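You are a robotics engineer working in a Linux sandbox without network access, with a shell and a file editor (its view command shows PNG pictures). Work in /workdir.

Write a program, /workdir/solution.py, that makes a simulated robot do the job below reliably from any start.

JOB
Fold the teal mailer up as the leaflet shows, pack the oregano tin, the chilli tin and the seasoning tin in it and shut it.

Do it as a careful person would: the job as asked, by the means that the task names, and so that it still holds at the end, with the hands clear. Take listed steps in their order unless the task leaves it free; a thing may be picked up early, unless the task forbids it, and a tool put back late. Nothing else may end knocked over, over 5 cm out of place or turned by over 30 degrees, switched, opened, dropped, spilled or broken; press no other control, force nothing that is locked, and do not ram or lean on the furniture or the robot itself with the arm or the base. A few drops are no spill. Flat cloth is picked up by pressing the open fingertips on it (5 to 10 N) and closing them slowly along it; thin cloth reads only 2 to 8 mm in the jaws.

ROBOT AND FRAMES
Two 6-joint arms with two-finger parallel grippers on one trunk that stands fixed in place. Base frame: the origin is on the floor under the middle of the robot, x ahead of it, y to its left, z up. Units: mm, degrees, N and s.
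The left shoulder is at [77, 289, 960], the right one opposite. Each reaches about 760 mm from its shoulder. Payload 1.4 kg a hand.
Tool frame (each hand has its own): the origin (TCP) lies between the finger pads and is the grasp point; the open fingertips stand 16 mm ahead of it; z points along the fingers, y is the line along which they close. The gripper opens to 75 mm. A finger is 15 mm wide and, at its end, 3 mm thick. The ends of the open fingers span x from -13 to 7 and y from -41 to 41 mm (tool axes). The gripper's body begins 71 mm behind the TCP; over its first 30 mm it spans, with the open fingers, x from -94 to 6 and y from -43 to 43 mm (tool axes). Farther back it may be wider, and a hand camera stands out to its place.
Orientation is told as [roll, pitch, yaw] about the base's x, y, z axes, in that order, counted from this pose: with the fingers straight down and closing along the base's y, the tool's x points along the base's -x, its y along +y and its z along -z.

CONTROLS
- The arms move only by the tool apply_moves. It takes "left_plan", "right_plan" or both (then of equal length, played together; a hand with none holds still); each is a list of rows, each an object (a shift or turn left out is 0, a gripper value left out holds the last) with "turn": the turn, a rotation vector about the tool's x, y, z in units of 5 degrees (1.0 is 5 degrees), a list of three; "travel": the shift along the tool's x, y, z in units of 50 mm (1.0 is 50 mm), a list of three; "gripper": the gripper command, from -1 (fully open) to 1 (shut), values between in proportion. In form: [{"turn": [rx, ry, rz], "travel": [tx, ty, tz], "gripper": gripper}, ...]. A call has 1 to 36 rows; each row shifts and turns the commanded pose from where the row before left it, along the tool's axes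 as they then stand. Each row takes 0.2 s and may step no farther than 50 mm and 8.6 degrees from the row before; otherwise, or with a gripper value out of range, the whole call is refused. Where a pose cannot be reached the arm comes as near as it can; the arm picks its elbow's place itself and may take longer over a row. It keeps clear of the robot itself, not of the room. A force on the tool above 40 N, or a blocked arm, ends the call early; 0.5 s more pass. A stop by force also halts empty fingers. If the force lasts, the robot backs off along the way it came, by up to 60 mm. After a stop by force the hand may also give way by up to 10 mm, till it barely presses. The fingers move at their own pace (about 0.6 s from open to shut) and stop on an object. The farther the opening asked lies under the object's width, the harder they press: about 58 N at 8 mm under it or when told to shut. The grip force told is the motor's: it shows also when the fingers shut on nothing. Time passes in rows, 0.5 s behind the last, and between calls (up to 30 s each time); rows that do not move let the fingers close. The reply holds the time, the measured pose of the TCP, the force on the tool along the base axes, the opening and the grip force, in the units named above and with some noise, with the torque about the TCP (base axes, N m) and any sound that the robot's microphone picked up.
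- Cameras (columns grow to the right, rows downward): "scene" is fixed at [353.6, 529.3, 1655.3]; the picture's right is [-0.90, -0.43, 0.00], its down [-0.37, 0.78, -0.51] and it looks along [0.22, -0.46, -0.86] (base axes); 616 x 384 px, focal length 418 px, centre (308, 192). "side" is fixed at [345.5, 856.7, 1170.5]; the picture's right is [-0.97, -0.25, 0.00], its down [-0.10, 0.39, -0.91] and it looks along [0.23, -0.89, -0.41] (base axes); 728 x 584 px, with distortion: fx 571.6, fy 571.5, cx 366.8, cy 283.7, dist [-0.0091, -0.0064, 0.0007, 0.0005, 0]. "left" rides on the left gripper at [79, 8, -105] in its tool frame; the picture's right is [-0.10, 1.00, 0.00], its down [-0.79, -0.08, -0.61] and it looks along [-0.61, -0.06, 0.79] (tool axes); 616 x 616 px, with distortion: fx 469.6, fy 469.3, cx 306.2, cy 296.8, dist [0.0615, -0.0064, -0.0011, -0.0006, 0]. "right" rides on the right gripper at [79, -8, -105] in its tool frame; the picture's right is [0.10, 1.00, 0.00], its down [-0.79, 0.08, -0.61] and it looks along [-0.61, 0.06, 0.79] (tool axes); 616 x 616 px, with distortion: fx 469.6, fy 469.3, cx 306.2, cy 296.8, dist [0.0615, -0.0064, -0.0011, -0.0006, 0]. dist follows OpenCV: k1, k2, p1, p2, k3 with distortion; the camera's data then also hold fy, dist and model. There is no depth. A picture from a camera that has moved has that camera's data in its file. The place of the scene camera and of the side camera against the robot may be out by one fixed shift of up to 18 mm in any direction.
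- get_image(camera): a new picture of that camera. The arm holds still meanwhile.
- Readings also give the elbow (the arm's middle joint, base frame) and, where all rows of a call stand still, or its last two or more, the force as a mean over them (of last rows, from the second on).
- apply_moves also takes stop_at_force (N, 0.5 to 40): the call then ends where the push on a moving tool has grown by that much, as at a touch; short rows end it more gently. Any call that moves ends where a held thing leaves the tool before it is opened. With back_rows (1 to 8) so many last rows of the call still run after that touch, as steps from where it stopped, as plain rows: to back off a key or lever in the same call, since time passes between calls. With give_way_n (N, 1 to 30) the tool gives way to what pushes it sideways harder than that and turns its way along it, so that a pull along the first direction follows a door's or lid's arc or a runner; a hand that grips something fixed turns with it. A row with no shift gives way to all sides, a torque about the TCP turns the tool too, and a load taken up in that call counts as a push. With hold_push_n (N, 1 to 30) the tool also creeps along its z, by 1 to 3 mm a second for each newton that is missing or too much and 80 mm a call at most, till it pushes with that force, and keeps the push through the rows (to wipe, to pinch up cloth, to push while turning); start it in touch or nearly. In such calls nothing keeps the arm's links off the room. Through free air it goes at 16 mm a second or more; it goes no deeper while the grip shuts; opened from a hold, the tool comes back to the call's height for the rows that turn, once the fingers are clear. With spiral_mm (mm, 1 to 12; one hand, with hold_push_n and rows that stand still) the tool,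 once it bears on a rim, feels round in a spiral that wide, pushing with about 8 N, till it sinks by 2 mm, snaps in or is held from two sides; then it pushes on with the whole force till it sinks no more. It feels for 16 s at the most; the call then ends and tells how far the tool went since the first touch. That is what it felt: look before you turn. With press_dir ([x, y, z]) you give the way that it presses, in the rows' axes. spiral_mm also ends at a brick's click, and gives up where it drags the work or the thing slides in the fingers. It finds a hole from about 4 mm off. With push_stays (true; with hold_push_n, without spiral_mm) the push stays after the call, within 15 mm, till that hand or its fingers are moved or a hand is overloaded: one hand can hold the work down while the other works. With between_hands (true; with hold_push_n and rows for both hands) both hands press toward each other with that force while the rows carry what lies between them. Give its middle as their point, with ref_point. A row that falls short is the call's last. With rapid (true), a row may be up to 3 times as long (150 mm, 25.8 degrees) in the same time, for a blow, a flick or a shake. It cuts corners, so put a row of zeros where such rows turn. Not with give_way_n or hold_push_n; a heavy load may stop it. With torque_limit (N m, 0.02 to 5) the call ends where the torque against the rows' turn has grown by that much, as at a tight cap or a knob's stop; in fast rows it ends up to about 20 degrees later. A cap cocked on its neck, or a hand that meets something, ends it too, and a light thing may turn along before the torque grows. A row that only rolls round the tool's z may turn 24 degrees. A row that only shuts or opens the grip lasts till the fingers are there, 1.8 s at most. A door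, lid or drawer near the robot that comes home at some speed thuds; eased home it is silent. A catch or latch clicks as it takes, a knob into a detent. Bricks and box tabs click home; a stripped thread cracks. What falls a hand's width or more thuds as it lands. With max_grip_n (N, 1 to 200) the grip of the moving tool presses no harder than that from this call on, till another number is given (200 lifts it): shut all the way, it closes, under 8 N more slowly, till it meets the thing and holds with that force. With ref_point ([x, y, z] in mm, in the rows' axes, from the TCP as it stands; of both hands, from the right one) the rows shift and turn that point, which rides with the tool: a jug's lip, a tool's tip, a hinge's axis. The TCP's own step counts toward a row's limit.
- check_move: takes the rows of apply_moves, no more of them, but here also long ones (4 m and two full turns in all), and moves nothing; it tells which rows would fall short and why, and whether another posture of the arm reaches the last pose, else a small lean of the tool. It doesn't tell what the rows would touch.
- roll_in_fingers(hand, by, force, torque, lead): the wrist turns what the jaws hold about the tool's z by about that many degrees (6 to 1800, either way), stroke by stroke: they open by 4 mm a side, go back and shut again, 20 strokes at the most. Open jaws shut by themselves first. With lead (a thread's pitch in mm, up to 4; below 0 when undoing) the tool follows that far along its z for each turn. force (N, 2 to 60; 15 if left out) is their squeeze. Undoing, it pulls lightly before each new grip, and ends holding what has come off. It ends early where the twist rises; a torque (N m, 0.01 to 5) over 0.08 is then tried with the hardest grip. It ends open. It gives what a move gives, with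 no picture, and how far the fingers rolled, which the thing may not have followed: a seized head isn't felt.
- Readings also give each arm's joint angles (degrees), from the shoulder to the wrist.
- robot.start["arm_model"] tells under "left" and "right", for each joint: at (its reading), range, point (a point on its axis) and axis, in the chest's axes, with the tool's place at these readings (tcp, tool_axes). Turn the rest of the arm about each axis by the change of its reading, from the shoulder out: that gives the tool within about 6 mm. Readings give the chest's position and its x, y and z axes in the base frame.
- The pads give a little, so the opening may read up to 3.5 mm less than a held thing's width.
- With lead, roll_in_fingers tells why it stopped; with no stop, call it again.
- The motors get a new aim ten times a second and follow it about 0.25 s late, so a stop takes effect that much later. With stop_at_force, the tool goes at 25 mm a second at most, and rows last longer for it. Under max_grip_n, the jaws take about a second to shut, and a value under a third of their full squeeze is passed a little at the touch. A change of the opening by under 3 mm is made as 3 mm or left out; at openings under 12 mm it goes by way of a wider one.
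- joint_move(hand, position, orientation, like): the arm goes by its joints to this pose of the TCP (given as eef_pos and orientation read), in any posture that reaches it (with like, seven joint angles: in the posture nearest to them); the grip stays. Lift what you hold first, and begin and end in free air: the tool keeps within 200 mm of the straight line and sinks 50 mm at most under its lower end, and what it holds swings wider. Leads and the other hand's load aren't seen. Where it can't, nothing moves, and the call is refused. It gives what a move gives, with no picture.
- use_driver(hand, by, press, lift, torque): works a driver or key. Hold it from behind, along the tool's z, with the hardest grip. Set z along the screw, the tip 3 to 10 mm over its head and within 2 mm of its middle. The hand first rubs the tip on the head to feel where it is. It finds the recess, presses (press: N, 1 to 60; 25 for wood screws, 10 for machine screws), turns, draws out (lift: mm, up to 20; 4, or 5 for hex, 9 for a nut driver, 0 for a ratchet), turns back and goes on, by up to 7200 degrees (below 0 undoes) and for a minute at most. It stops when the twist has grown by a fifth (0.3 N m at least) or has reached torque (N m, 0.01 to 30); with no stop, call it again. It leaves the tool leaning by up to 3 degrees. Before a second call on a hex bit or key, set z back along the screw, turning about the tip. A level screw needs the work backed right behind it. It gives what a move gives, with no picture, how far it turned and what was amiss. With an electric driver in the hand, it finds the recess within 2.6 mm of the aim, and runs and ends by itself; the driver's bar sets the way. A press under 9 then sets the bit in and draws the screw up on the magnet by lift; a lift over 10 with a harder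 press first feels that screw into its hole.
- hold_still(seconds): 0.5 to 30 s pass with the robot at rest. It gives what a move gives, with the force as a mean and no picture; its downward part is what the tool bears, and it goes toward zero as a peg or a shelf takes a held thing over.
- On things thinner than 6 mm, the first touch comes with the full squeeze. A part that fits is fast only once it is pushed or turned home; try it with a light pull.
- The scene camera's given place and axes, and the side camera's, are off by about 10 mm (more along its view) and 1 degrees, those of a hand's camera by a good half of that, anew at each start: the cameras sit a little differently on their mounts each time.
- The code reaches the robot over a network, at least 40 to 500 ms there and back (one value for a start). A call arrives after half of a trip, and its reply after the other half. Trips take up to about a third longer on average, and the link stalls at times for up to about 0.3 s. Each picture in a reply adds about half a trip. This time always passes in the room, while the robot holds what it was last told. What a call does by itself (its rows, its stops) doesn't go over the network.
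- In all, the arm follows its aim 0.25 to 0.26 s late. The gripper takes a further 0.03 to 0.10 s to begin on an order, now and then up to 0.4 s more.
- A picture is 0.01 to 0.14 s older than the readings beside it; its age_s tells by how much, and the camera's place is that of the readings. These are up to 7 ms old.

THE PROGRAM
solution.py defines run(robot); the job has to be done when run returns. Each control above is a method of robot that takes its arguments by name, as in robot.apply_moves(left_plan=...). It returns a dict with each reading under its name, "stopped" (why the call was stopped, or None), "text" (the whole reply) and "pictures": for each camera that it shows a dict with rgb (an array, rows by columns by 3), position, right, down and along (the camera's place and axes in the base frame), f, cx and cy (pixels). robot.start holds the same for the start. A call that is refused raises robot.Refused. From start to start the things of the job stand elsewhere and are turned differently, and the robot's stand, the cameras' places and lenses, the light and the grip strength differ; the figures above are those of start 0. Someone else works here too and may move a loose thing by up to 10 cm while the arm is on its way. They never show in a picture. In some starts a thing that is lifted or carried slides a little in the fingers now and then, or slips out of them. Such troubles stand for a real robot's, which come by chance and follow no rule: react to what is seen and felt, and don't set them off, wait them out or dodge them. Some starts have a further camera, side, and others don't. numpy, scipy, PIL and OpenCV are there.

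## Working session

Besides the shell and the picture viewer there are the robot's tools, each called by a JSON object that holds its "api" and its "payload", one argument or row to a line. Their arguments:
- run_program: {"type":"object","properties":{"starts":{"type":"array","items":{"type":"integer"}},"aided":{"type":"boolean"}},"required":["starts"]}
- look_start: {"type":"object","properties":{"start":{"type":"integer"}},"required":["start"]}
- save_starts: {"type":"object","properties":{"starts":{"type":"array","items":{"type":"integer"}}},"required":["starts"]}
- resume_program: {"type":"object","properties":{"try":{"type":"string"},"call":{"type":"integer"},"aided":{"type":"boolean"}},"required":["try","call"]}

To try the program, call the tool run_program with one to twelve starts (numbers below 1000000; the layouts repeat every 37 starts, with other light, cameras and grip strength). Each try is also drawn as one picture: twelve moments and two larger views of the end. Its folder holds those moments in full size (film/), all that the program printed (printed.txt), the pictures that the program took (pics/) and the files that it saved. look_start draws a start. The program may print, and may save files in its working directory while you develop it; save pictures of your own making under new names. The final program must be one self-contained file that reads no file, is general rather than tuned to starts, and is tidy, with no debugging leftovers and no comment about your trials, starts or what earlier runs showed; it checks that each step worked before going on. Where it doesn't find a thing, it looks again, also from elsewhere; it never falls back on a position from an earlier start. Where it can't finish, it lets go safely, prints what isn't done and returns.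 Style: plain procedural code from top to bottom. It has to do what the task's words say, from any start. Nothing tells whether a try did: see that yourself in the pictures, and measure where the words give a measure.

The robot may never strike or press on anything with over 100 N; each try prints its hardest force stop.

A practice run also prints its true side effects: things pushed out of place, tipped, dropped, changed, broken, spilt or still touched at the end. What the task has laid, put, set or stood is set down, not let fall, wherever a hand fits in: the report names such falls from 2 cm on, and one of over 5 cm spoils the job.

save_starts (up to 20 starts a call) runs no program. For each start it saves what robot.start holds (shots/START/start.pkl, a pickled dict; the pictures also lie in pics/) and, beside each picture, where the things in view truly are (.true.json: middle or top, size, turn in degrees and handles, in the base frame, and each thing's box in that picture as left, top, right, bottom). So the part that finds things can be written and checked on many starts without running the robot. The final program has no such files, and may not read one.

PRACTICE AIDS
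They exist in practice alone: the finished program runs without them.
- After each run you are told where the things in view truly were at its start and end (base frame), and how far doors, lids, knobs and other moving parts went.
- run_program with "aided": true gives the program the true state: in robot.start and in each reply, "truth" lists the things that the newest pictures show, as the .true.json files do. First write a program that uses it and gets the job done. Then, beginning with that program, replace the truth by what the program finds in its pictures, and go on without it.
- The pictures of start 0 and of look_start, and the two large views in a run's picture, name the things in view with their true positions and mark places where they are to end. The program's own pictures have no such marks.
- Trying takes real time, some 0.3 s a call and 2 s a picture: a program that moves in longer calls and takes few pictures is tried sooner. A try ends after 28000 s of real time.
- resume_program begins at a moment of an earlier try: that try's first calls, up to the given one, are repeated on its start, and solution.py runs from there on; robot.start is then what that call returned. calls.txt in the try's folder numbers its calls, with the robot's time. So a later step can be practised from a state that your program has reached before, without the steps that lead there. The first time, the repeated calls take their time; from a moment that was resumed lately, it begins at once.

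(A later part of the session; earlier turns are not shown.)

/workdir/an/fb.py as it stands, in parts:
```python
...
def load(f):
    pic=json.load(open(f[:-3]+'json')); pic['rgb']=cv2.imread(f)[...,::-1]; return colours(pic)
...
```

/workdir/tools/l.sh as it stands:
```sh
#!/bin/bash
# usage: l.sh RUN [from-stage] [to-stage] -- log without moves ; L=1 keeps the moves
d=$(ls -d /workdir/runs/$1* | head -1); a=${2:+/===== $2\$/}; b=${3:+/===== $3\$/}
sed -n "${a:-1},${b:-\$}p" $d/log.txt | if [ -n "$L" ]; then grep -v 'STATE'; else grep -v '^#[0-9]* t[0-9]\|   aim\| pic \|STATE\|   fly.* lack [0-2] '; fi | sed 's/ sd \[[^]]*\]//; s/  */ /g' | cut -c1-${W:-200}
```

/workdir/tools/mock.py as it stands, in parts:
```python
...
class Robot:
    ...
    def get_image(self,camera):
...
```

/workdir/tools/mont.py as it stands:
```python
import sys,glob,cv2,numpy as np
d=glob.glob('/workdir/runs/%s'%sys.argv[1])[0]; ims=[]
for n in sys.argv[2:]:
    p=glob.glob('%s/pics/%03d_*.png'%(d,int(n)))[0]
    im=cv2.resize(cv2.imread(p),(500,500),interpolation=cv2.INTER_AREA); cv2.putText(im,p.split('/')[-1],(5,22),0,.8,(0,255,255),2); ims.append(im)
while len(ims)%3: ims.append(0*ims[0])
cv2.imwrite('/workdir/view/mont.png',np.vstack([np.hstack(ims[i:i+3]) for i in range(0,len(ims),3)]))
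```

View /workdir/view/mont.png

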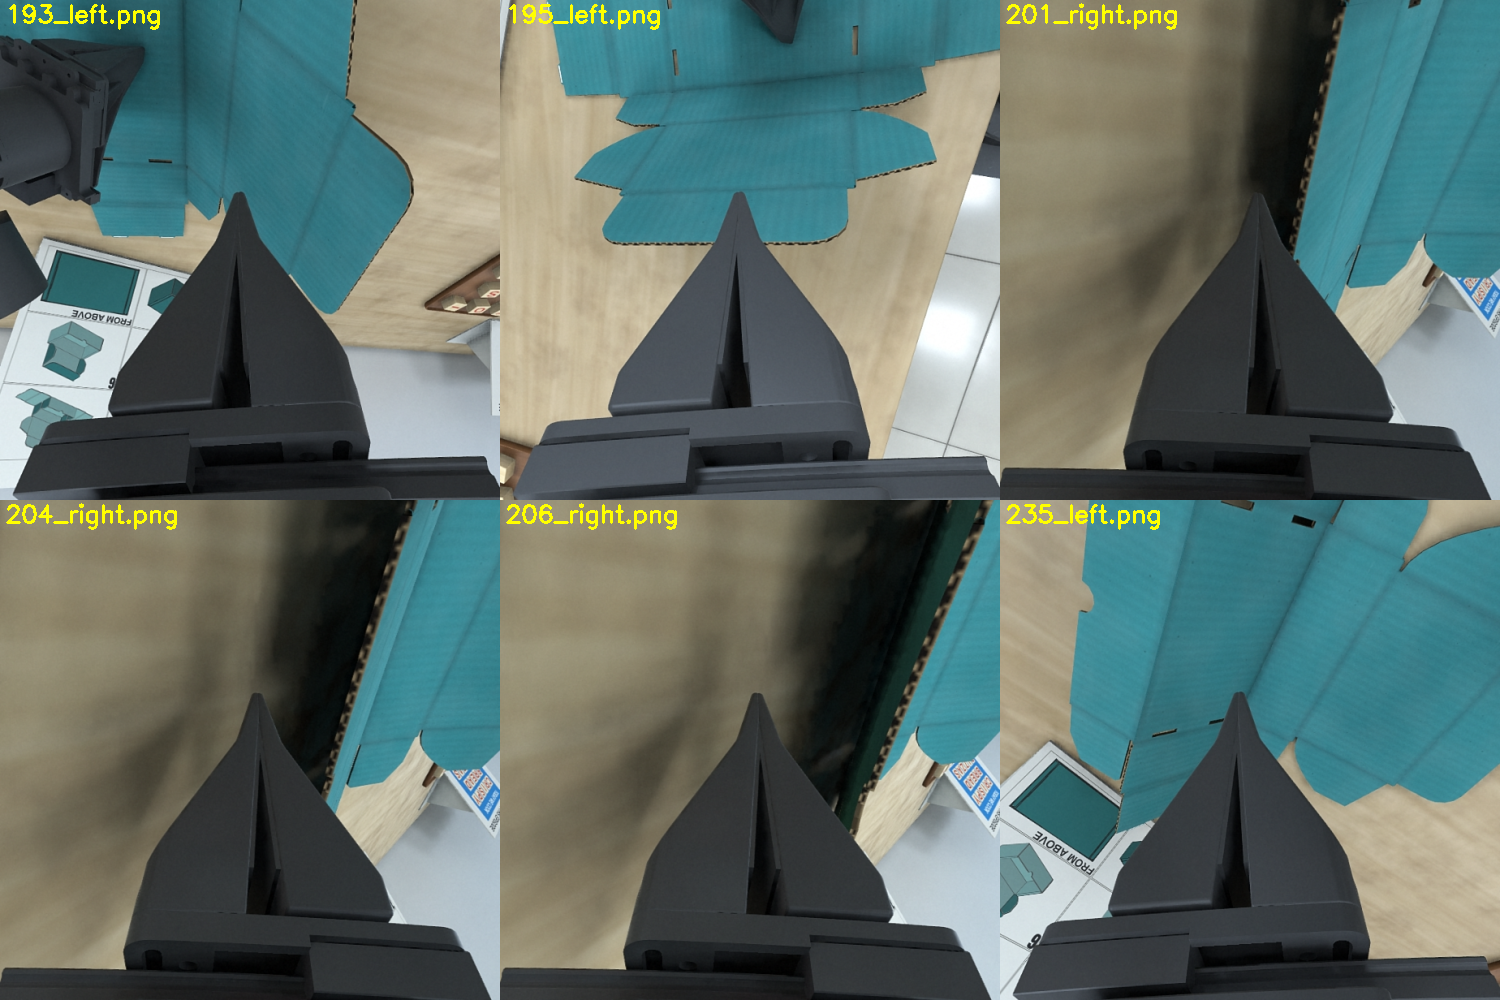

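```bash
cd /workdir && cat src/i_job.py | tail -40; ls exp | tail -20; sed -n '/^def hold(/,/^def /p;/^def braced(/,/^def /p;/^def given(/,/^def /p;/^def let_go(/,/^def /p;/^def sweep(/,/^def /p' src/c_motion.py src/d_place.py; tools/mk.sh
```

```text
def find_mailer():
    """Finds the mailer and all its creases anew."""
    inspect('left', A(0, 20, 50), Rz(-S['place'][2]) @ A(.3, -.1, -1), dict.fromkeys(list(PANELS)[1:], 6.), slack=ASTRAY, distance=400.)


STEPS = (('finding the blank and the tins', get_bearings),
         ('laying the blank out', lay_out),
         ('raising the back wall', raise_back_wall),
         ('raising the front wall', raise_front_wall),
         ('rolling the right side wall over its ears', build_right_side),
         ('rolling the left side wall over its ears', build_left_side),
         ('packing the tins', pack),
         ('folding in the right wing of the lid', square_right_wing),
         ('folding in the left wing of the lid', square_left_wing),
         ('bending the tuck flap', bend_tuck),
         ('shutting the lid', shut_lid))


def run(robot):
    begin(robot)
    done, setbacks, lost = 0, 0, False
    done = RESUME(robot)
    while done < len(STEPS) and setbacks < 4:
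        try:
            LOG('=====', NAMES[done])
            if lost:
                find_mailer()
            STEPS[done][1]()
            STEP_DONE(done)
            done, lost = done + 1, False
        except (GiveUp, robot.Refused, ValueError, cv2.error) as trouble:
            print('Setback in %s: %s.' % (STEPS[done][0], trouble))
            LOG('FAILED', NAMES[done], repr(trouble), '|', truth_line())
            setbacks, lost = setbacks + 1, done > 0
            withdraw()
    if done < len(STEPS):
        print('Not done: %s.' % ', '.join(what for what, _ in STEPS[done:]))
    else:
        print('The mailer is folded, packed and shut.')
    SHOW_TRUTH()
e29.py
e3.py
e30.py
e31.py
e32.py
e33.py
e4.py
e5.py
e6.py
e7.py
e8.py
e9.py
full.py
lib0.py
lib1.py
s1.py
s2.py
spoil.py
t1.py
vis.py
def sweep(plans, **options):
    """Moves the hands through their waypoints, in step."""
    F = mailer_frame()[1]
    return move({h: [(*bearing(h, *in_room(w['point'], w['axes'], w['at']), F @ w['force'], w['at'], True, F @ w['torque']), w['grip'], w['rows'])
                     for w in plan] for h, plan in plans.items()}, **options)


def hover(hand, point, axes, grip=SHUT, at=TIP):
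def hold(hand, w, force=18):
    """Presses the mailer on the table with the shut fingertips."""
    point, axes = w['point'], w['axes']
    hover(hand, point + 60 * Z, axes)
    sweep({hand: [step_to(point + 8 * Z, axes), step_to(point, axes, rows=2), step_to(point, axes, rows=4, force=-force * Z)]})
    S['holder'] = hand, point, axes, force


def braced(hand, plan, **options):
def braced(hand, plan, **options):
    """Moves one hand through its waypoints while the hand that holds the mailer pushes back against it."""
    def against(w):
        _, point, axes, press = S['holder']
        force = -.7 * w['force'] * (1, 1, 0)
        return step_to(point, axes, force=force - press * Z, torque=np.cross(w['point'] - point, force) * (0, 0, 'rest' in S))

    return sweep({hand: plan, **({OTHER[hand]: [against(w) for w in plan]} if 'holder' in S else {})}, **options)


def given(point):
def given(point):
    """How far a point of the mailer has gone along with the fingers that grip it."""
    if 'rest' not in S:
        return np.zeros(3)
    (p0, R0), (p1, R1), F = S['rest'], reading(S['holder'][0]), mailer_frame()[1]
    return 1.3 * (F.T @ (p1 - p0) + np.cross(F.T @ np.radians(turn_of(R1 @ R0.T)), point - S['holder'][1]))


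def let_go(height=90):
def let_go(height=90):
    """Lifts the hand that holds the mailer."""
    hand, point, axes, _ = S.pop('holder')
    sweep({hand: [step_to(point + 4 * Z, axes, rows=4), step_to(point + height * Z, axes)]})


# ---------------------------------------------------------------- moving the mailer about

CELL = 5.
GRID = A(500, 80), 600
CELLS = GRID[0] + np.dstack(np.meshgrid(*[np.arange(-GRID[1], GRID[1] + 1, CELL)] * 2))


def room_at(points, height=0.):
```

{"api": "run_program", "payload": {
  "starts": [192],
  "aided": true
}}

```text
start 192: the program ran to its end; ended at 1738 s after 685 calls; force stops 0; side effects: none; picture: runs/080_start192/film.png
truly, at the start (base frame, mm): teal mailer middle [470.0, 219.0, 741.0], turned -95.0 degrees; oregano tin middle [489.0, -176.0, 753.0], turned 88.0 degrees; teal mailer inside top [474.0, 218.0, 743.0], turned -95.0 degrees; chilli tin middle [412.0, -164.0, 753.0], turned 71.0 degrees; seasoning tin middle [335.0, -151.0, 753.0], turned 85.0 degrees; teal mailer right front ear middle [370.0, 106.0, 741.0], turned to -0.0 degrees (shut 90.0, open 0.0); teal mailer front wall middle [380.0, 227.0, 741.0], turned to 0.0 degrees (shut 90.0, open 0.0); teal mailer right outer wall middle [458.0, 89.0, 741.0], turned to -0.0 degrees (shut 90.0, open 0.0); teal mailer right wall top middle [455.0, 54.0, 741.0], turned to 0.0 degrees (shut 90.0, open 0.0); teal mailer right inner wall middle [452.0, 20.0, 741.0], turned to 0.0 degrees (shut 90.0, open 0.0); teal mailer right back ear middle [548.0, 90.0, 741.0], turned to 0.0 degrees (shut 90.0, open 0.0); teal mailer left front ear middle [392.0, 347.0, 741.0], turned to -0.0 degrees (shut 90.0, open 0.0); teal mailer back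 wall middle [560.0, 210.0, 741.0], turned to -0.0 degrees (shut 90.0, open 0.0); teal mailer left outer wall middle [481.0, 348.0, 741.0], turned to -0.0 degrees (shut 90.0, open 0.0); narrow packing tray middle [412.0, -164.0, 745.0], turned 81.0 degrees; teal mailer left wall top middle [484.0, 383.0, 741.0], turned to 0.0 degrees (shut 90.0, open 0.0)
truly, at the end (base frame, mm): teal mailer middle [388.0, 95.0, 741.0], turned -68.0 degrees; oregano tin middle [386.0, 144.0, 752.0], turned 91.0 degrees; teal mailer inside top [392.0, 96.0, 743.0], turned -68.0 degrees; chilli tin middle [419.0, 59.0, 752.0], turned 69.0 degrees; seasoning tin middle [371.0, 87.0, 752.0], turned 54.0 degrees; teal mailer left wall top middle [352.0, 183.0, 805.0], turned to 88.9 degrees (shut 90.0, open 0.0); narrow packing tray middle [412.0, -164.0, 745.0], turned 81.0 degrees; teal mailer left back ear middle [382.0, 195.0, 771.0], turned to 89.5 degrees (shut 90.0, open 0.0); teal mailer left outer wall middle [351.0, 186.0, 773.0], turned to 89.6 degrees (shut 90.0, open 0.0); teal mailer left inner wall middle [354.0, 179.0, 774.0], turned to 90.5 degrees (shut 90.0, open 0.0); teal mailer left lid wing middle [356.0, 176.0, 779.0], turned to 89.1 degrees (shut 90.0, open 0.0); teal mailer left front ear middle [322.0, 170.0, 772.0], turned to 89.5 degrees (shut 90.0, open 0.0); teal mailer lid middle [389.0, 95.0, 802.0], turned to 91.2 degrees (shut 90.0, open 0.0); teal mailer back wall middle [442.0, 117.0, 773.0], turned to 91.1 degrees (shut 90.0, open 0.0); teal mailer tuck flap middle [336.0, 73.0, 772.0], turned to 88.4 degrees (shut 90.0, open 0.0); teal mailer front wall middle [334.0, 72.0, 773.0], turned to 89.3 degrees (shut 90.0, open 0.0)
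truly, parts that move: teal mailer right front ear turns from 90 (shut) to 0 (open) degrees: -0 at the start, -12.1 to 150.1 on the way, 89.5 at the end; teal mailer front wall turns from 90 (shut) to 0 (open) degrees: 0 at the start, 0 to 140.7 on the way, 89.3 at the end; teal mailer right outer wall turns from 90 (shut) to 0 (open) degrees: -0 at the start, -0 to 90.4 on the way, 89.6 at the end; teal mailer right wall top turns from 90 (shut) to 0 (open) degrees: 0 at the start, 0 to 99.4 on the way, 82.4 at the end; teal mailer right inner wall turns from 90 (shut) to 0 (open) degrees: 0 at the start, 0 to 110.7 on the way, 96.9 at the end; teal mailer right back ear turns from 90 (shut) to 0 (open) degrees: 0 at the start, -41.7 to 144.1 on the way, 89.5 at the end; teal mailer left front ear turns from 90 (shut) to 0 (open) degrees: -0 at the start, -12.1 to 162.8 on the way, 89.5 at the end; teal mailer back wall turns from 90 (shut) to 0 (open) degrees: -0 at the start, -0 to 150.3 on the way, 91.1 at the end
The mailer is folded, packed and shut.
M[388  95 741] y-68 t0 back=91 beL=90 beR~90 feL=90 feR~90 front=89 inL=90 inR~97 lid=91 outL=90 outR~90 topL=89 topR~82 tuck=88 wL=89 wR~89
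```

```bash
cd /workdir && L=1 W=210 tools/l.sh 080 back front | tail -75
```

```text
===== back
#138 t403 L[-220.6 331. 183.6] F[-4. -4. -2.] w0.0 g43 | M[503 141 742] y-3 t0 
#139 t409 R[-28.5 -24. 64.3] F[-10. -9. 1.] w0.0 g39 | M[503 141 742] y-3 t0 
#140 t412 R[-33.8 -27.2 -3.4] F[ 2. 1. 18.] w0.0 g39 | M[503 141 741] y-3 t0 
#141 t415 L[-34.8 287.4 51.5] F[-8. -5. 1.] w32.0 g0 | M[503 141 741] y-3 t0 
#142 look 94/105 m150 [-4.1 0.8 -0.3] back=0(0.6) lid=0(1.0) tuck=-1(1.7) | M[503 141 741] y-3 t0 
prise 0 gap 0.0 M[503 141 741] y-3 t0 
#143 t421 L[-39. 269.4 51.7] F[-7. 2. 2.] w32.6 g3 R[-29. -25.1 -1.6] F[ 0. -6. 20.] w0.0 g39 | M[503 141 741] y-3 t0 back=5 lid=7 tuck=2 
#144 t427 L[-29.2 300. 41.8] F[-4. -4. -0.] w32.0 g0 R[-30.5 -27.9 -4.1] F[ 1. -2. 19.] w0.0 g39 | M[503 141 741] y-3 t0 lid=8 
#145 t428 L[-31.4 286.7 46.7] F[ 2. 2. -1.] w32.0 g0 | M[503 141 741] y-3 t0 lid=8 
#146 look 84/96 m166 [ 0.4 -0.2 -0.4] back=0(0.6) lid=8(0.8) tuck=1(1.1) | M[503 141 741] y-3 t0 lid=8
prise 1 gap 24.7 M[503 141 741] y-3 t0 lid=8
#147 t435 L[-35.4 244.8 61.4] F[-2. -1. -1.] w32.0 g0 R[-30.1 -26.8 -2.9] F[-2. -5. 20.] w0.0 g38 | M[503 141 741] y-3 t0 back=7 lid=14 
#148 t441 L[-30.6 313.4 62.6] F[-7. -8. 1.] w32.0 g0 R[-30.9 -28.1 -4.5] F[ 1. -3. 19.] w0.0 g39 | M[503 141 741] y-3 t0 back=11 lid=8 
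#149 t442 L[-32.3 291.7 64.5] F[ 3. 4. -0.] w32.0 g0 | M[503 141 741] y-3 t0 back=11 lid=8 
#150 look 72/101 m194 [ 2.2 -0.5 0. ] back=14(6.0) lid=6(6.0) tuck=-1(4.0) | M[503 141 741] y-3 t0 back=11 lid=8
prise 2 gap 71.9 M[503 141 741] y-3 t0 back=11 lid=8
#151 t445 L[-54.4 300. 72.9] F[ 4. 3. -2.] w0.0 g46 | M[503 141 741] y-3 t0 back=11 lid=8 
#152 t450 L[-15. 134.7 161.5] F[ 5. 4. -1.] w0.0 g46 R[-32.4 -26.5 -3. ] F[-0. -2. 19.] w0.0 g39 | M[503 141 741] y-3 t0 back=51 lid=23 tuck=2 
#153 t455 L[-17.4 195.3 107.5] F[0. 0. 2.] w0.0 g46 R[-32.3 -26.8 -3.2] F[-1. -3. 18.] w0.0 g39 | M[503 141 741] y-3 t0 back=40 lid=9 
 fly left size 45 lack 0 ends [ 8.9 62.6] ['survey', 'inspect', 'raise_back_wall']
#154 t459 L[-87.4 167.1 209.5] F[6. 5. 2.] w0.0 g46 | M[503 142 741] y-3 t0 back=37 lid=9 
#156 t462 L[-50.7 164. 226.4] F[-9. -4. -2.] w0.0 g46 | M[503 142 741] y-3 t0 back=37 lid=9 
#157 look 328/360 m579 [0.2 0.3 0.5] back=37(0.5) lid=8(0.7) tuck=1(0.9) | M[503 142 741] y-3 t0 back=37 lid=9
 fly left size 45 lack 0 ends [30.6 51.9] ['hover', 'raise_back_wall', 'run']
#158 t469 L[-71.7 206. 20.4] F[-3. -2. 2.] w0.0 g46 | M[503 142 741] y-3 t0 back=37 lid=9 
#159 t470 L[-43.7 112. 16.2] F[-6. -2. 2.] w0.0 g46 R[-32.8 -26.9 -3.1] F[-0. -1. 18.] w0.0 g39 | M[503 142 741] y-3 t0 back=42 lid=9 
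#160 t472 L[-46.2 93.8 40.1] F[ 3. 1. -2.] w0.0 g46 R[-33.1 -26.1 -2.9] F[-0. -6. 19.] w0.0 g39 | M[503 142 741] y-3 t0 back=51 lid=9 
 aim [-45. 101.6 29.7] f 4.1 lag -11.2 [ 1.7 6.9 -8.7]
#161 t473 L[-46.4 90.2 43.5] F[ 7. 5. -2.] w0.0 g46 R[-33.2 -26.5 -2.8] F[ 3. 0. 18.] w0.0 g39 | M[503 142 741] y-3 t0 back=55 lid=9 
 aim [-45. 95.4 37.3] f 3.7 lag -6.5 [ 1.8 4.5 -4.8]
#162 t474 L[-46.6 84.7 46.3] F[-5. 1. -0.] w0.0 g46 R[-33.2 -26. -2.8] F[ 0. -6. 20.] w0.0 g39 | M[503 142 741] y-3 t0 back=62 lid=9 
 aim [-45. 87.9 43.6] f 3.3 lag -3.0 [ 1.8 2.5 -1.6]
#163 t475 L[-45.8 77.3 48.9] F[10. 6. -4.] w0.0 g45 R[-33.1 -26.1 -2.6] F[-1. -4. 18.] w0.0 g39 | M[503 142 741] y-3 t0 back=70 lid=9 
 aim [-45. 79.3 48.3] f 3.3 lag -1.1 [0.9 1.3 0.4]
#164 t476 L[-46.3 69.3 51. ] F[ 3. 4. -2.] w0.0 g46 R[-32.8 -25.9 -2.4] F[ 5. -1. 18.] w0.0 g39 | M[503 142 741] y-3 t0 back=79 lid=9 
 aim [-45. 70. 51.4] f 3.6 lag 0.2 [ 1.4 -0.1 1.2]
#165 t477 L[-46.2 61.7 51.3] F[-5. 2. 2.] w0.0 g45 R[-33.2 -25.8 -2.6] F[-0. -5. 20.] w0.0 g39 | M[503 142 741] y-3 t0 back=87 lid=9 
 aim [-45. 60.3 52.6] f 4.2 lag 2.1 [ 1.2 -2.2 1.9]
#166 t478 L[-44.1 51.2 52.7] F[0. 4. 1.] w0.0 g46 R[-33.2 -25.5 -2.6] F[-0. -6. 19.] w0.0 g39 | M[503 142 741] y-3 t0 back=98 lid=9 
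 aim [-45. 50.5 51.9] f 5.1 lag 1.4 [-0.9 -1.3 -0.5]
#167 t479 L[-44.9 38.5 49.6] F[-4. 3. 2.] w0.0 g46 R[-33.2 -25.5 -2.5] F[-0. -5. 18.] w0.0 g39 | M[503 142 741] y-3 t0 back=112 lid=9 
 aim [-45. 41.1 49.3] f 5.9 lag -1.7 [-0.3 2.1 -0.5]
#168 t480 L[-43.7 32.5 45.6] F[4. 4. 3.] w0.0 g46 R[-33. -25.5 -2.5] F[ 2. -4. 19.] w0.0 g39 | M[503 142 741] y-3 t0 back=120 lid=2 
 aim [-45. 32.2 45. ] f 6.1 lag 1.1 [-1.6 -0.5 -1.3]
#169 t481 L[-44.1 28.4 42.9] F[-1. 4. 5.] w0.0 g46 R[-33.1 -25.6 -2.6] F[-2. -5. 20.] w0.0 g39 | M[503 142 741] y-3 t0 back=125 lid=-5 tuck=-2 
 aim [-45. 26.7 41.1] f 7.1 lag 3.2 [-1.4 -1.6 -2.9]
#170 t482 L[-44.3 22.8 38.5] F[3. 6. 6.] w0.0 g46 R[-33.1 -25.1 -2.5] F[-1. -6. 19.] w0.0 g39 | M[503 142 741] y-3 t0 back=133 lid=-15 tuck=-3 
 aim [-45. 23.9 38.6] f 9.6 lag 0.4 [-1.4 1.3 -1.8]
#171 t484 L[-44.4 21.3 36.2] F[-1. 6. 8.] w0.0 g46 R[-33.1 -25.1 -2.3] F[-2. -7. 18.] w0.0 g39 | M[503 142 741] y-3 t0 back=136 beL=-2 lid=-18 tuck=-4 
 aim [-45. 21.2 35.9] f 11.5 lag 2.0 [-1.5 0.2 -2.7]
#172 t485 L[-44.7 19.4 34. ] F[ 3. 9. 11.] w0.0 g46 R[-32.8 -24.6 -2. ] F[-0. -6. 18.] w0.0 g39 | M[503 142 741] y-3 t0 back=138 beL=-7 lid=-21 tuck=-5 
 aim [-45. 18.8 33. ] f 13.8 lag 3.5 [-1.4 -0.2 -4.1]
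#173 t486 L[-44.7 17. 30.6] F[ 2. 8. 14.] w0.0 g46 R[-32.8 -24.5 -2.1] F[-1. -7. 20.] w0.0 g39 | M[503 142 741] y-3 t0 back=143 beL=-17 lid=-26 tuck=-5 
 aim [-45. 16.5 29.9] f 16.4 lag 3.8 [-1.7 0.3 -4.6]
#174 t487 L[-44.9 15.3 27.4] F[ 5. 8. 16.] w0.0 g46 R[-32.7 -24.5 -2.1] F[-2. -7. 20.] w0.0 g39 | M[503 142 741] y-3 t0 back=147 beL=-27 lid=-30 tuck=-5 
 aim [-45. 14.5 26.7] f 18.9 lag 4.8 [-1.9 0.4 -5.5]
#176 t504 L[-43.4 167.1 41.4] F[-0. -0. 0.] w0.0 g46 R[-24. -21.2 8.6] F[-1. -2. 0.] w0.0 g39 | M[504 147 741] y-2 t0 back=93 beL=-20 beR~-42 lid=-14 tuck~-5 stopped in row 18 (right hand): the arm was blocked 
 fly left size 45 lack 0 ends [18.8 34.3] ['survey', 'inspect', 'raise_back_wall']
#177 t510 L[-110.3 29.9 248.1] F[-5. 3. -3.] w0.0 g46 | M[504 147 741] y-2 t0 back=86 beL=-20 beR~-42 lid=-14 
#179 t516 L[-63.9 119.5 284.3] F[3. 1. 1.] w0.0 g46 | M[504 147 741] y-2 t0 back=86 beL=-20 beR~-42 lid=-14 
#180 look 309/317 m458 [1.5 5.4 0.9] back=85(0.8) lid=-13(1.3) tuck=-2(0.8) back ear L=-10(4.6) back ear R=-10(5.0) | M[504 147 741] y-2 t0 back=86 beL=-20 beR~-42 lid=-14
#181 t520 R[-40.2 -36.3 12.9] F[-0. -1. -2.] w0.0 g39 | M[504 147 741] y-2 t0 back=86 beL=-20 beR~-42 lid=-14 
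OK back #181 155s wait 398 cpu 51
===== front
```

```bash
cd /workdir && python3 tools/mont.py 079_start192 162 167 170; sed -n '/^def move(/,/^def /p;/^def call(/,/^def /p;/^def bearing(/,/^def /p' src/c_motion.py; grep -c "blocked" runs/07[2-7]*/log.txt | grep -v ':0'; grep -h "blocked" runs/07[2-7]*/log.txt runs/080*/log.txt | cut -c1-260 | head -20
cat > solution.py <<'E'
def run(robot):
    print(robot.start['text'][:900])
    r = robot.get_image(camera='scene')
    for t in r.get('truth', []):
        if t['name'] in ('teal mailer',): print(t['centre'], t['yaw'], t['tilt'])
        elif 'now' in t and abs(t['now']) > 1: print(t['name'], t['now'])
E
```

```text
def call(control, **arguments):
    """Uses one of the robot's controls, and notes what was heard meanwhile."""
    reply = getattr(S['robot'], control)(**arguments)
    S['heard'] += reply['text']
    if control != 'get_image':
        S['reply'] = reply
    return reply


def rows_along(start, aims):
def move(plans, step=25., swing=6., **options):
    """Plays lists of (position, axes, grip[, rows]) in the room's frame, one list a hand, all in step; tells whether it got through.

    It goes on after a row that falls only a little short.
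    """
    for hand, plan in plans.items():
        clear_the_way(hand, plan, 3)
    aims = {h: [S['aim'][h]] for h in plans}
    for k in range(max(map(len, plans.values()))):
        goals = {h: plan[min(k, len(plan) - 1)] for h, plan in plans.items()}
        ends = {h: reading_for(h, *goal[:2]) for h, goal in goals.items()}
        count = int(np.ceil(max(max(steps_between(aims[h][-1], ends[h], step, swing), *goals[h][3:], 1) for h in plans) - 1e-6))
        for h in plans:
            (p, R), (end, axes) = aims[h][-1][:2], ends[h]
            aims[h] += [(p + share * (end - p), R @ turn(share * turn_of(R.T @ axes)), goals[h][2]) for share in np.linspace(0, 1, count + 1)[1:]]
    aims = {h: own[1:] for h, own in aims.items()}
    while any(aims.values()):
        left = max(map(len, aims.values()))
        size = int(np.ceil(left / np.ceil(left / 36)))
        reply = call('apply_moves', **{h + '_plan': rows_along(S['aim'][h], aims[h][:size]) for h in plans}, **options)
        short = {h: int(row) for h, row in re.findall(r'(left|right) hand out of reach.*?row (\d+)', reply['text']) if h in plans}
        size = min(short.values(), default=size)
        S['aim'].update({h: aims[h][size - 1][:2] for h in plans})
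        S['aim'].update({h: reading(h) for h in (HANDS if reply['stopped'] else short)})
        if reply['stopped'] or any(steps_between(S['aim'][h], aims[h][size - 1], 45 - step, 8.5 - swing) > 1 for h in short):
            return False
        aims = {h: own[size:] for h, own in aims.items()}
    return True


def bearing(hand, p, R, force, at=TIP, motors=True, torque=(0, 0, 0)):
def bearing(hand, p, R, force, at=TIP, motors=True, torque=(0, 0, 0)):
    """The pose to aim at so that the soft arm, held up at p and R, pushes with a force at a point of the tool."""
    q = inverse(hand, p, R)[0]
    p0, R0, points, axes = forward(hand, q)
    give = S['error'][hand][12:18].clip(0) + motors * np.degrees(1 / STIFFNESS)
    p1, R1 = forward(hand, q + (np.cross(axes, p0 + R0 @ at - points) @ force + axes @ torque) / 1000 * give)[:2]
    return p + p1 - p0, R1 @ R0.T @ R


def step_to(point, axes, grip=None, rows=1, force=(0, 0, 0), at=TIP, torque=(0, 0, 0)):
runs/072_start130/log.txt:1
runs/072_start133/log.txt:1
runs/077_start175/log.txt:1
#150 t430 L[-43.6 167.   40.9] F[ 1.  1. -0.] w0.0 g40 R[-29.3 -17.7   9.1] F[ 0. -0. -0.] w0.0 g35 |  stopped in row 17 (right hand): the arm was blocked (forearm on something outside); the commanded pose is now the measured one
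#135 t363 L[-41.6 167.2  42.3] F[-1. -0. -0.] w0.0 g43 R[-26.6 -21.3   8.9] F[ 1. -1.  1.] w0.0 g40 |  stopped in row 18 (right hand): the arm was blocked (forearm on something outside); the commanded pose is now the measured one
#149 t482 L[-45.1 168.1  39. ] F[ 0. -0. -0.] w0.0 g40 R[-24.6 -18.8  11.4] F[ 0.  0. -1.] w0.0 g40 |  stopped in row 17 (right hand): the arm was blocked (forearm on something outside); the commanded pose is now the measured one
#176 t504 L[-43.4 167.1  41.4] F[-0. -0.  0.] w0.0 g46 R[-24.  -21.2   8.6] F[-1. -2.  0.] w0.0 g39 | M[504 147 741] y-2 t0 back=93 beL=-20 beR~-42 lid=-14 tuck~-5 stopped in row 18 (right hand): the arm was blocked (forearm on something outside); the commande
```

View /workdir/view/mont.png

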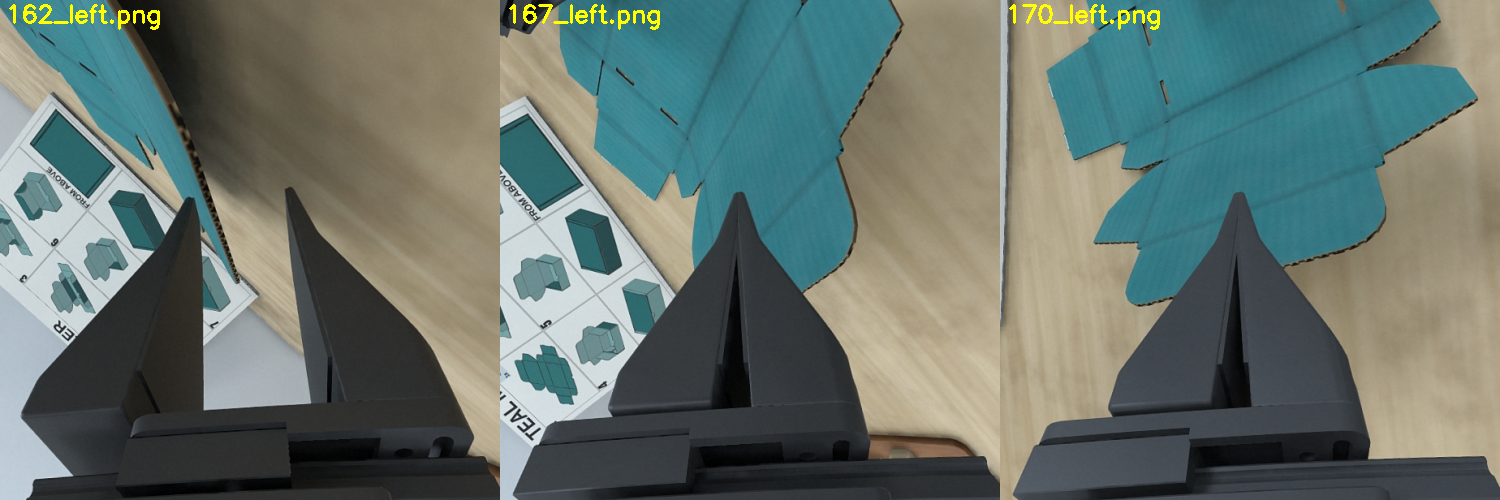

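{"api": "resume_program", "payload": {
  "try": "079_start192",
  "call": 146,
  "aided": true
}}

```text
start 192: the program ran to its end; ended at 405 s after 1 calls; force stops 0; side effects: gift lid is still touched; picture: runs/081_start192/film.png
truly, at the start (base frame, mm): teal mailer middle [470.0, 219.0, 741.0], turned -95.0 degrees; oregano tin middle [489.0, -176.0, 753.0], turned 88.0 degrees; teal mailer inside top [474.0, 218.0, 743.0], turned -95.0 degrees; chilli tin middle [412.0, -164.0, 753.0], turned 71.0 degrees; seasoning tin middle [335.0, -151.0, 753.0], turned 85.0 degrees; teal mailer right front ear middle [370.0, 106.0, 741.0], turned to -0.0 degrees (shut 90.0, open 0.0); teal mailer front wall middle [380.0, 227.0, 741.0], turned to 0.0 degrees (shut 90.0, open 0.0); teal mailer right outer wall middle [458.0, 89.0, 741.0], turned to -0.0 degrees (shut 90.0, open 0.0); teal mailer right wall top middle [455.0, 54.0, 741.0], turned to 0.0 degrees (shut 90.0, open 0.0); teal mailer right inner wall middle [452.0, 20.0, 741.0], turned to 0.0 degrees (shut 90.0, open 0.0); teal mailer right back ear middle [548.0, 90.0, 741.0], turned to 0.0 degrees (shut 90.0, open 0.0); teal mailer left front ear middle [392.0, 347.0, 741.0], turned to -0.0 degrees (shut 90.0, open 0.0); teal mailer back wall middle [560.0, 210.0, 741.0], turned to -0.0 degrees (shut 90.0, open 0.0); teal mailer left outer wall middle [481.0, 348.0, 741.0], turned to -0.0 degrees (shut 90.0, open 0.0); narrow packing tray middle [412.0, -164.0, 745.0], turned 81.0 degrees; teal mailer left wall top middle [484.0, 383.0, 741.0], turned to 0.0 degrees (shut 90.0, open 0.0)
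truly, at the end (base frame, mm): teal mailer middle [477.0, 100.0, 741.0], turned 13.0 degrees; oregano tin middle [489.0, -176.0, 753.0], turned 88.0 degrees; teal mailer inside top [477.0, 104.0, 743.0], turned 13.0 degrees; chilli tin middle [412.0, -164.0, 753.0], turned 71.0 degrees; seasoning tin middle [335.0, -151.0, 753.0], turned 85.0 degrees; teal mailer back wall middle [461.0, 172.0, 769.0], turned to 60.6 degrees (shut 90.0, open 0.0); teal mailer lid middle [453.0, 209.0, 850.0], turned to 7.4 degrees (shut 90.0, open 0.0); teal mailer left lid wing middle [345.0, 184.0, 850.0], turned to 0.0 degrees (shut 90.0, open 0.0); teal mailer left back ear middle [343.0, 145.0, 768.0], turned to 0.0 degrees (shut 90.0, open 0.0); teal mailer left outer wall middle [351.0, 71.0, 742.0], turned to 0.0 degrees (shut 90.0, open 0.0); teal mailer front wall middle [497.0, 12.0, 742.0], turned to 0.0 degrees (shut 90.0, open 0.0); teal mailer left wall top middle [317.0, 63.0, 742.0], turned to -0.0 degrees (shut 90.0, open 0.0); teal mailer left front ear middle [379.0, -14.0, 742.0], turned to 0.0 degrees (shut 90.0, open 0.0); teal mailer tuck flap middle [446.0, 239.0, 929.0], turned to 1.3 degrees (shut 90.0, open 0.0); teal mailer right lid wing middle [560.0, 233.0, 850.0], turned to 0.0 degrees (shut 90.0, open 0.0); teal mailer right outer wall middle [604.0, 129.0, 742.0], turned to 0.0 degrees (shut 90.0, open 0.0)
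truly, parts that move: teal mailer right front ear turns from 90 (shut) to 0 (open) degrees: -0 at the start, -0 to -0 on the way, 0 at the end; teal mailer front wall turns from 90 (shut) to 0 (open) degrees: 0 at the start, 0 to 0 on the way, 0 at the end; teal mailer right outer wall turns from 90 (shut) to 0 (open) degrees: -0 at the start, -0 to -0 on the way, 0 at the end; teal mailer right wall top turns from 90 (shut) to 0 (open) degrees: 0 at the start, 0 to 0 on the way, 0 at the end; teal mailer right inner wall turns from 90 (shut) to 0 (open) degrees: 0 at the start, 0 to 0 on the way, 0 at the end; teal mailer right back ear turns from 90 (shut) to 0 (open) degrees: 0 at the start, 0 to 0 on the way, 0 at the end; teal mailer left front ear turns from 90 (shut) to 0 (open) degrees: -0 at the start, -0 to -0 on the way, 0 at the end; teal mailer back wall turns from 90 (shut) to 0 (open) degrees: -0 at the start, -0 to 110.8 on the way, 60.6 at the end
time: 404.2
left_eef_pos: [418.3, 187.4, 796.1]
left_orientation: [-48.7, 3.3, 11.9]
left_force: [-0.6, 0.8, -0.7]
left_wrist_torque: [-0.04, -0.01, 0.01]
left_width: 0.0
left_grasp_force: 45.9
left_joint angles: [-3.0, 41.9, 0.0, 107.2, 24.1, 41.5, 13.4]
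left_elbow: [256.0, 309.9, 1156.1]
right_eef_pos: [441.1, 118.4, 770.0]
right_orientation: [40.7, -12.7, 0.2]
right_force: [0.0, -1.5, -0.9]
right_wrist_torque: [0.13, 0.0, 0.06]
right_width: 0.0
right_grasp_force: 39.9
right_joint angles: [38.0, 59.0, 0.0, 76.7, 8.6, 65.7, 41.1]
right_elbow: [254.1, -147.9, 1096.1]
left joints allow a turn about the tool's z of: [140.0, -100.0]
right joints allow a turn about the tool's z of: [70.0, -160.0]
the right forearm leant on something, up to 12 N
chest position: [0.2, -0.1, 960.1]
chest axes: [[1.0, 0.0, 0.0], [0.0, 1.0, 0.0], [0.0, 0.0, 1.0]]
stops so far: 1
stopped in row 2 (right hand): the
[477.0, 100.0, 741.0] 13.0 0
teal mailer back wall 60.6
teal mailer lid 7.4
teal mailer tuck flap 1.3
```

```bash
cd /workdir && cp an/solution_078.py solution.py && cat > tools/leant.py <<'E'
import sys,glob,re,pickle
NAMES = 'bearings layout back front sideR sideL pack wingR wingL tuck shut'.split()
for d in sorted(sum((glob.glob('/workdir/runs/%s_*'%p) for p in sys.argv[1:]),[])):
    prev='';out=[]
    for n in NAMES:
        try: h=pickle.load(open('%s/state_%s.pkl'%(d,n),'rb'))['heard']
        except OSError: continue
        new=h[len(prev):] if h.startswith(prev) else h; prev=h
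        ev=[]
        for part in new.split('time: ')[1:]:
            for m in re.finditer(r'the (\w+) ([\w ]+) leant on ([^,]*), up to (\d+)|stopped in row (\d+) \((\w+) hand\): ([^\n;]*)',part):
                ev.append('%s%s %sN@%s'%(m[1][0],m[2],m[4],part.split('\n')[0]) if m[1] else 'STOP(%s %s)@%s'%(m[6][0],m[7][:28],part.split('\n')[0]))
        if ev: out.append(n+': '+', '.join(ev))
    print(d[14:],' | '.join(out))
E
python3 tools/leant.py 072 076 077 080 | cut -c1-420
```

```text
072_start113 sideR: STOP(r the held thing left the tool)@699.6
072_start115 sideL: STOP(l the held thing left the tool)@860.1 | shut: STOP(l the held thing left the tool)@1377.3
072_start118 sideR: STOP(r the held thing left the tool)@750.3, STOP(r the held thing left the tool)@752.0 | sideL: STOP(l the held thing left the tool)@1025.5
072_start121 sideR: STOP(r the held thing left the tool)@848.5 | sideL: STOP(l the held thing left the tool)@1078.6
072_start128 sideR: STOP(r the held thing left the tool)@860.5, STOP(r the held thing left the tool)@862.0 | sideL: STOP(l the held thing left the tool)@1090.6 | wingR: STOP(r the held thing left the tool)@1385.4 | shut: STOP(l the held thing left the tool)@1656.9, STOP(l the held thing left the tool)@1660.5, STOP(l the held thing left the tool)@1667.8
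072_start129 sideR: STOP(r the held thing left the tool)@935.6 | sideL: STOP(l the held thing left the tool)@1152.8
072_start130 back: rforearm 14N@430.3, STOP(r the arm was blocked (forearm)@430.3 | sideR: STOP(r the held thing left the tool)@886.4 | sideL: STOP(l the held thing left the tool)@1134.6 | shut: STOP(l the held thing left the tool)@1736.4
072_start132 sideR: STOP(r the held thing left the tool)@745.3, STOP(r the held thing left the tool)@746.9 | sideL: STOP(l the held thing left the tool)@971.9, STOP(l the held thing left the tool)@973.4 | shut: STOP(l the held thing left the tool)@1490.2, STOP(l the held thing left the tool)@1494.2
072_start133 back: rforearm 15N@362.7, STOP(r the arm was blocked (forearm)@362.7 | sideR: STOP(r the held thing left the tool)@776.6, STOP(r the held thing left the tool)@778.4 | sideL: STOP(l the held thing left the tool)@979.9, STOP(l the held thing left the tool)@981.6 | shut: STOP(l the held thing left the tool)@1555.0
072_start135 sideR: STOP(r the held thing left the tool)@833.8 | sideL: STOP(l the held thing left the tool)@1052.5
076_start148 sideR: STOP(r the held thing left the tool)@827.4, STOP(r the held thing left the tool)@828.9 | sideL: STOP(l the held thing left the tool)@1077.4 | shut: STOP(l the held thing left the tool)@1629.5, STOP(l the held thing left the tool)@1635.1
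076_start149 sideR: STOP(r the held thing left the tool)@786.1, STOP(r the held thing left the tool)@787.8 | sideL: STOP(l the held thing left the tool)@1057.8, STOP(l the held thing left the tool)@1065.0, STOP(l the held thing left the tool)@1066.9 | wingR: STOP(r the held thing left the tool)@1384.3 | shut: STOP(l the held thing left the tool)@1679.9
076_start151 sideR: STOP(r the held thing left the tool)@728.8, STOP(r the held thing left the tool)@730.4 | sideL: STOP(l the held thing left the tool)@970.4
076_start153 sideR: STOP(r the held thing left the tool)@732.7 | sideL: STOP(l the held thing left the tool)@951.8
076_start154 sideR: STOP(r the held thing left the tool)@780.8 | sideL: STOP(l the held thing left the tool)@1033.4 | shut: STOP(l the held thing left the tool)@1592.8, STOP(l the held thing left the tool)@1599.8
076_start156 sideR: STOP(r the held thing left the tool)@674.3 | sideL: STOP(l the held thing left the tool)@899.3 | shut: STOP(l the held thing left the tool)@1458.5
076_start157 sideR: STOP(r the held thing left the tool)@672.8, STOP(r the held thing left the tool)@674.2, STOP(r the force on the tool passed)@694.1 | sideL: STOP(l the held thing left the tool)@898.8, STOP(l the held thing left the tool)@900.1
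076_start159 shut: STOP(l the held thing left the tool)@1385.8
076_start160 sideR: STOP(r the held thing left the tool)@843.1 | sideL: STOP(l the held thing left the tool)@1107.5
076_start161 sideR: STOP(r the held thing left the tool)@905.2, STOP(r the held thing left the tool)@906.7 | sideL: STOP(l the held thing left the tool)@1161.3 | shut: STOP(l the held thing left the tool)@1773.9
077_start162 sideR: STOP(r the held thing left the tool)@763.0 | sideL: STOP(l the held thing left the tool)@977.5 | shut: STOP(l the held thing left the tool)@1471.6, STOP(l the held thing left the tool)@1474.3
077_start163 sideR: STOP(r the held thing left the tool)@739.6 | sideL: STOP(l the held thing left the tool)@1007.5
077_start164 sideR: STOP(r the held thing left the tool)@650.9, STOP(r the held thing left the tool)@651.9 | sideL: STOP(l the held thing left the tool)@858.2, STOP(l the held thing left the tool)@862.1, STOP(l the held thing left the tool)@863.6 | shut: STOP(l the held thing left the tool)@1399.8
077_start168 sideR: STOP(r the held thing left the tool)@814.9 | sideL: STOP(l the held thing left the tool)@1101.7
077_start171 sideR: STOP(r the held thing left the tool)@815.0 | sideL: STOP(l the held thing left the tool)@1029.2 | wingR: STOP(r the held thing left the tool)@1329.2 | shut: STOP(l the held thing left the tool)@1580.0
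077_start173 sideR: STOP(r the held thing left the tool)@683.3 | sideL: STOP(l the held thing left the tool)@928.1, lforearm 7N@948.8 | shut: STOP(l the held thing left the tool)@1460.2
077_start174 sideR: STOP(r the held thing left the tool)@760.1, STOP(r the held thing left the tool)@761.4 | sideL: STOP(l the held thing left the tool)@995.0, STOP(l the held thing left the tool)@996.9
077_start175 back: rforearm 17N@481.7, STOP(r the arm was blocked (forearm)@481.7 | sideR: STOP(r the held thing left the tool)@966.7 | sideL: lforearm 6N@1087.0, lforearm 5N@1092.9, lforearm 5N@1097.0, STOP(l the held thing left the tool)@1365.1
077_start176 sideR: STOP(r the held thing left the tool)@899.1 | sideL: STOP(l the held thing left the tool)@1154.1 | shut: STOP(l the held thing left the tool)@1780.5
077_start177 sideR: STOP(r the held thing left the tool)@884.6, STOP(r the held thing left the tool)@886.0 | sideL: STOP(l the held thing left the tool)@1118.7 | wingR: STOP(r the held thing left the tool)@1400.8 | shut: STOP(l the held thing left the tool)@1659.2, STOP(l the held thing left the tool)@1662.3
080_start192 back: rforearm 16N@504.3, STOP(r the arm was blocked (forearm)@504.3 | sideR: STOP(r the held thing left the tool)@870.8 | sideL: STOP(l the held thing left the tool)@1118.7 | shut: STOP(l the held thing left the tool)@1683.5
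```

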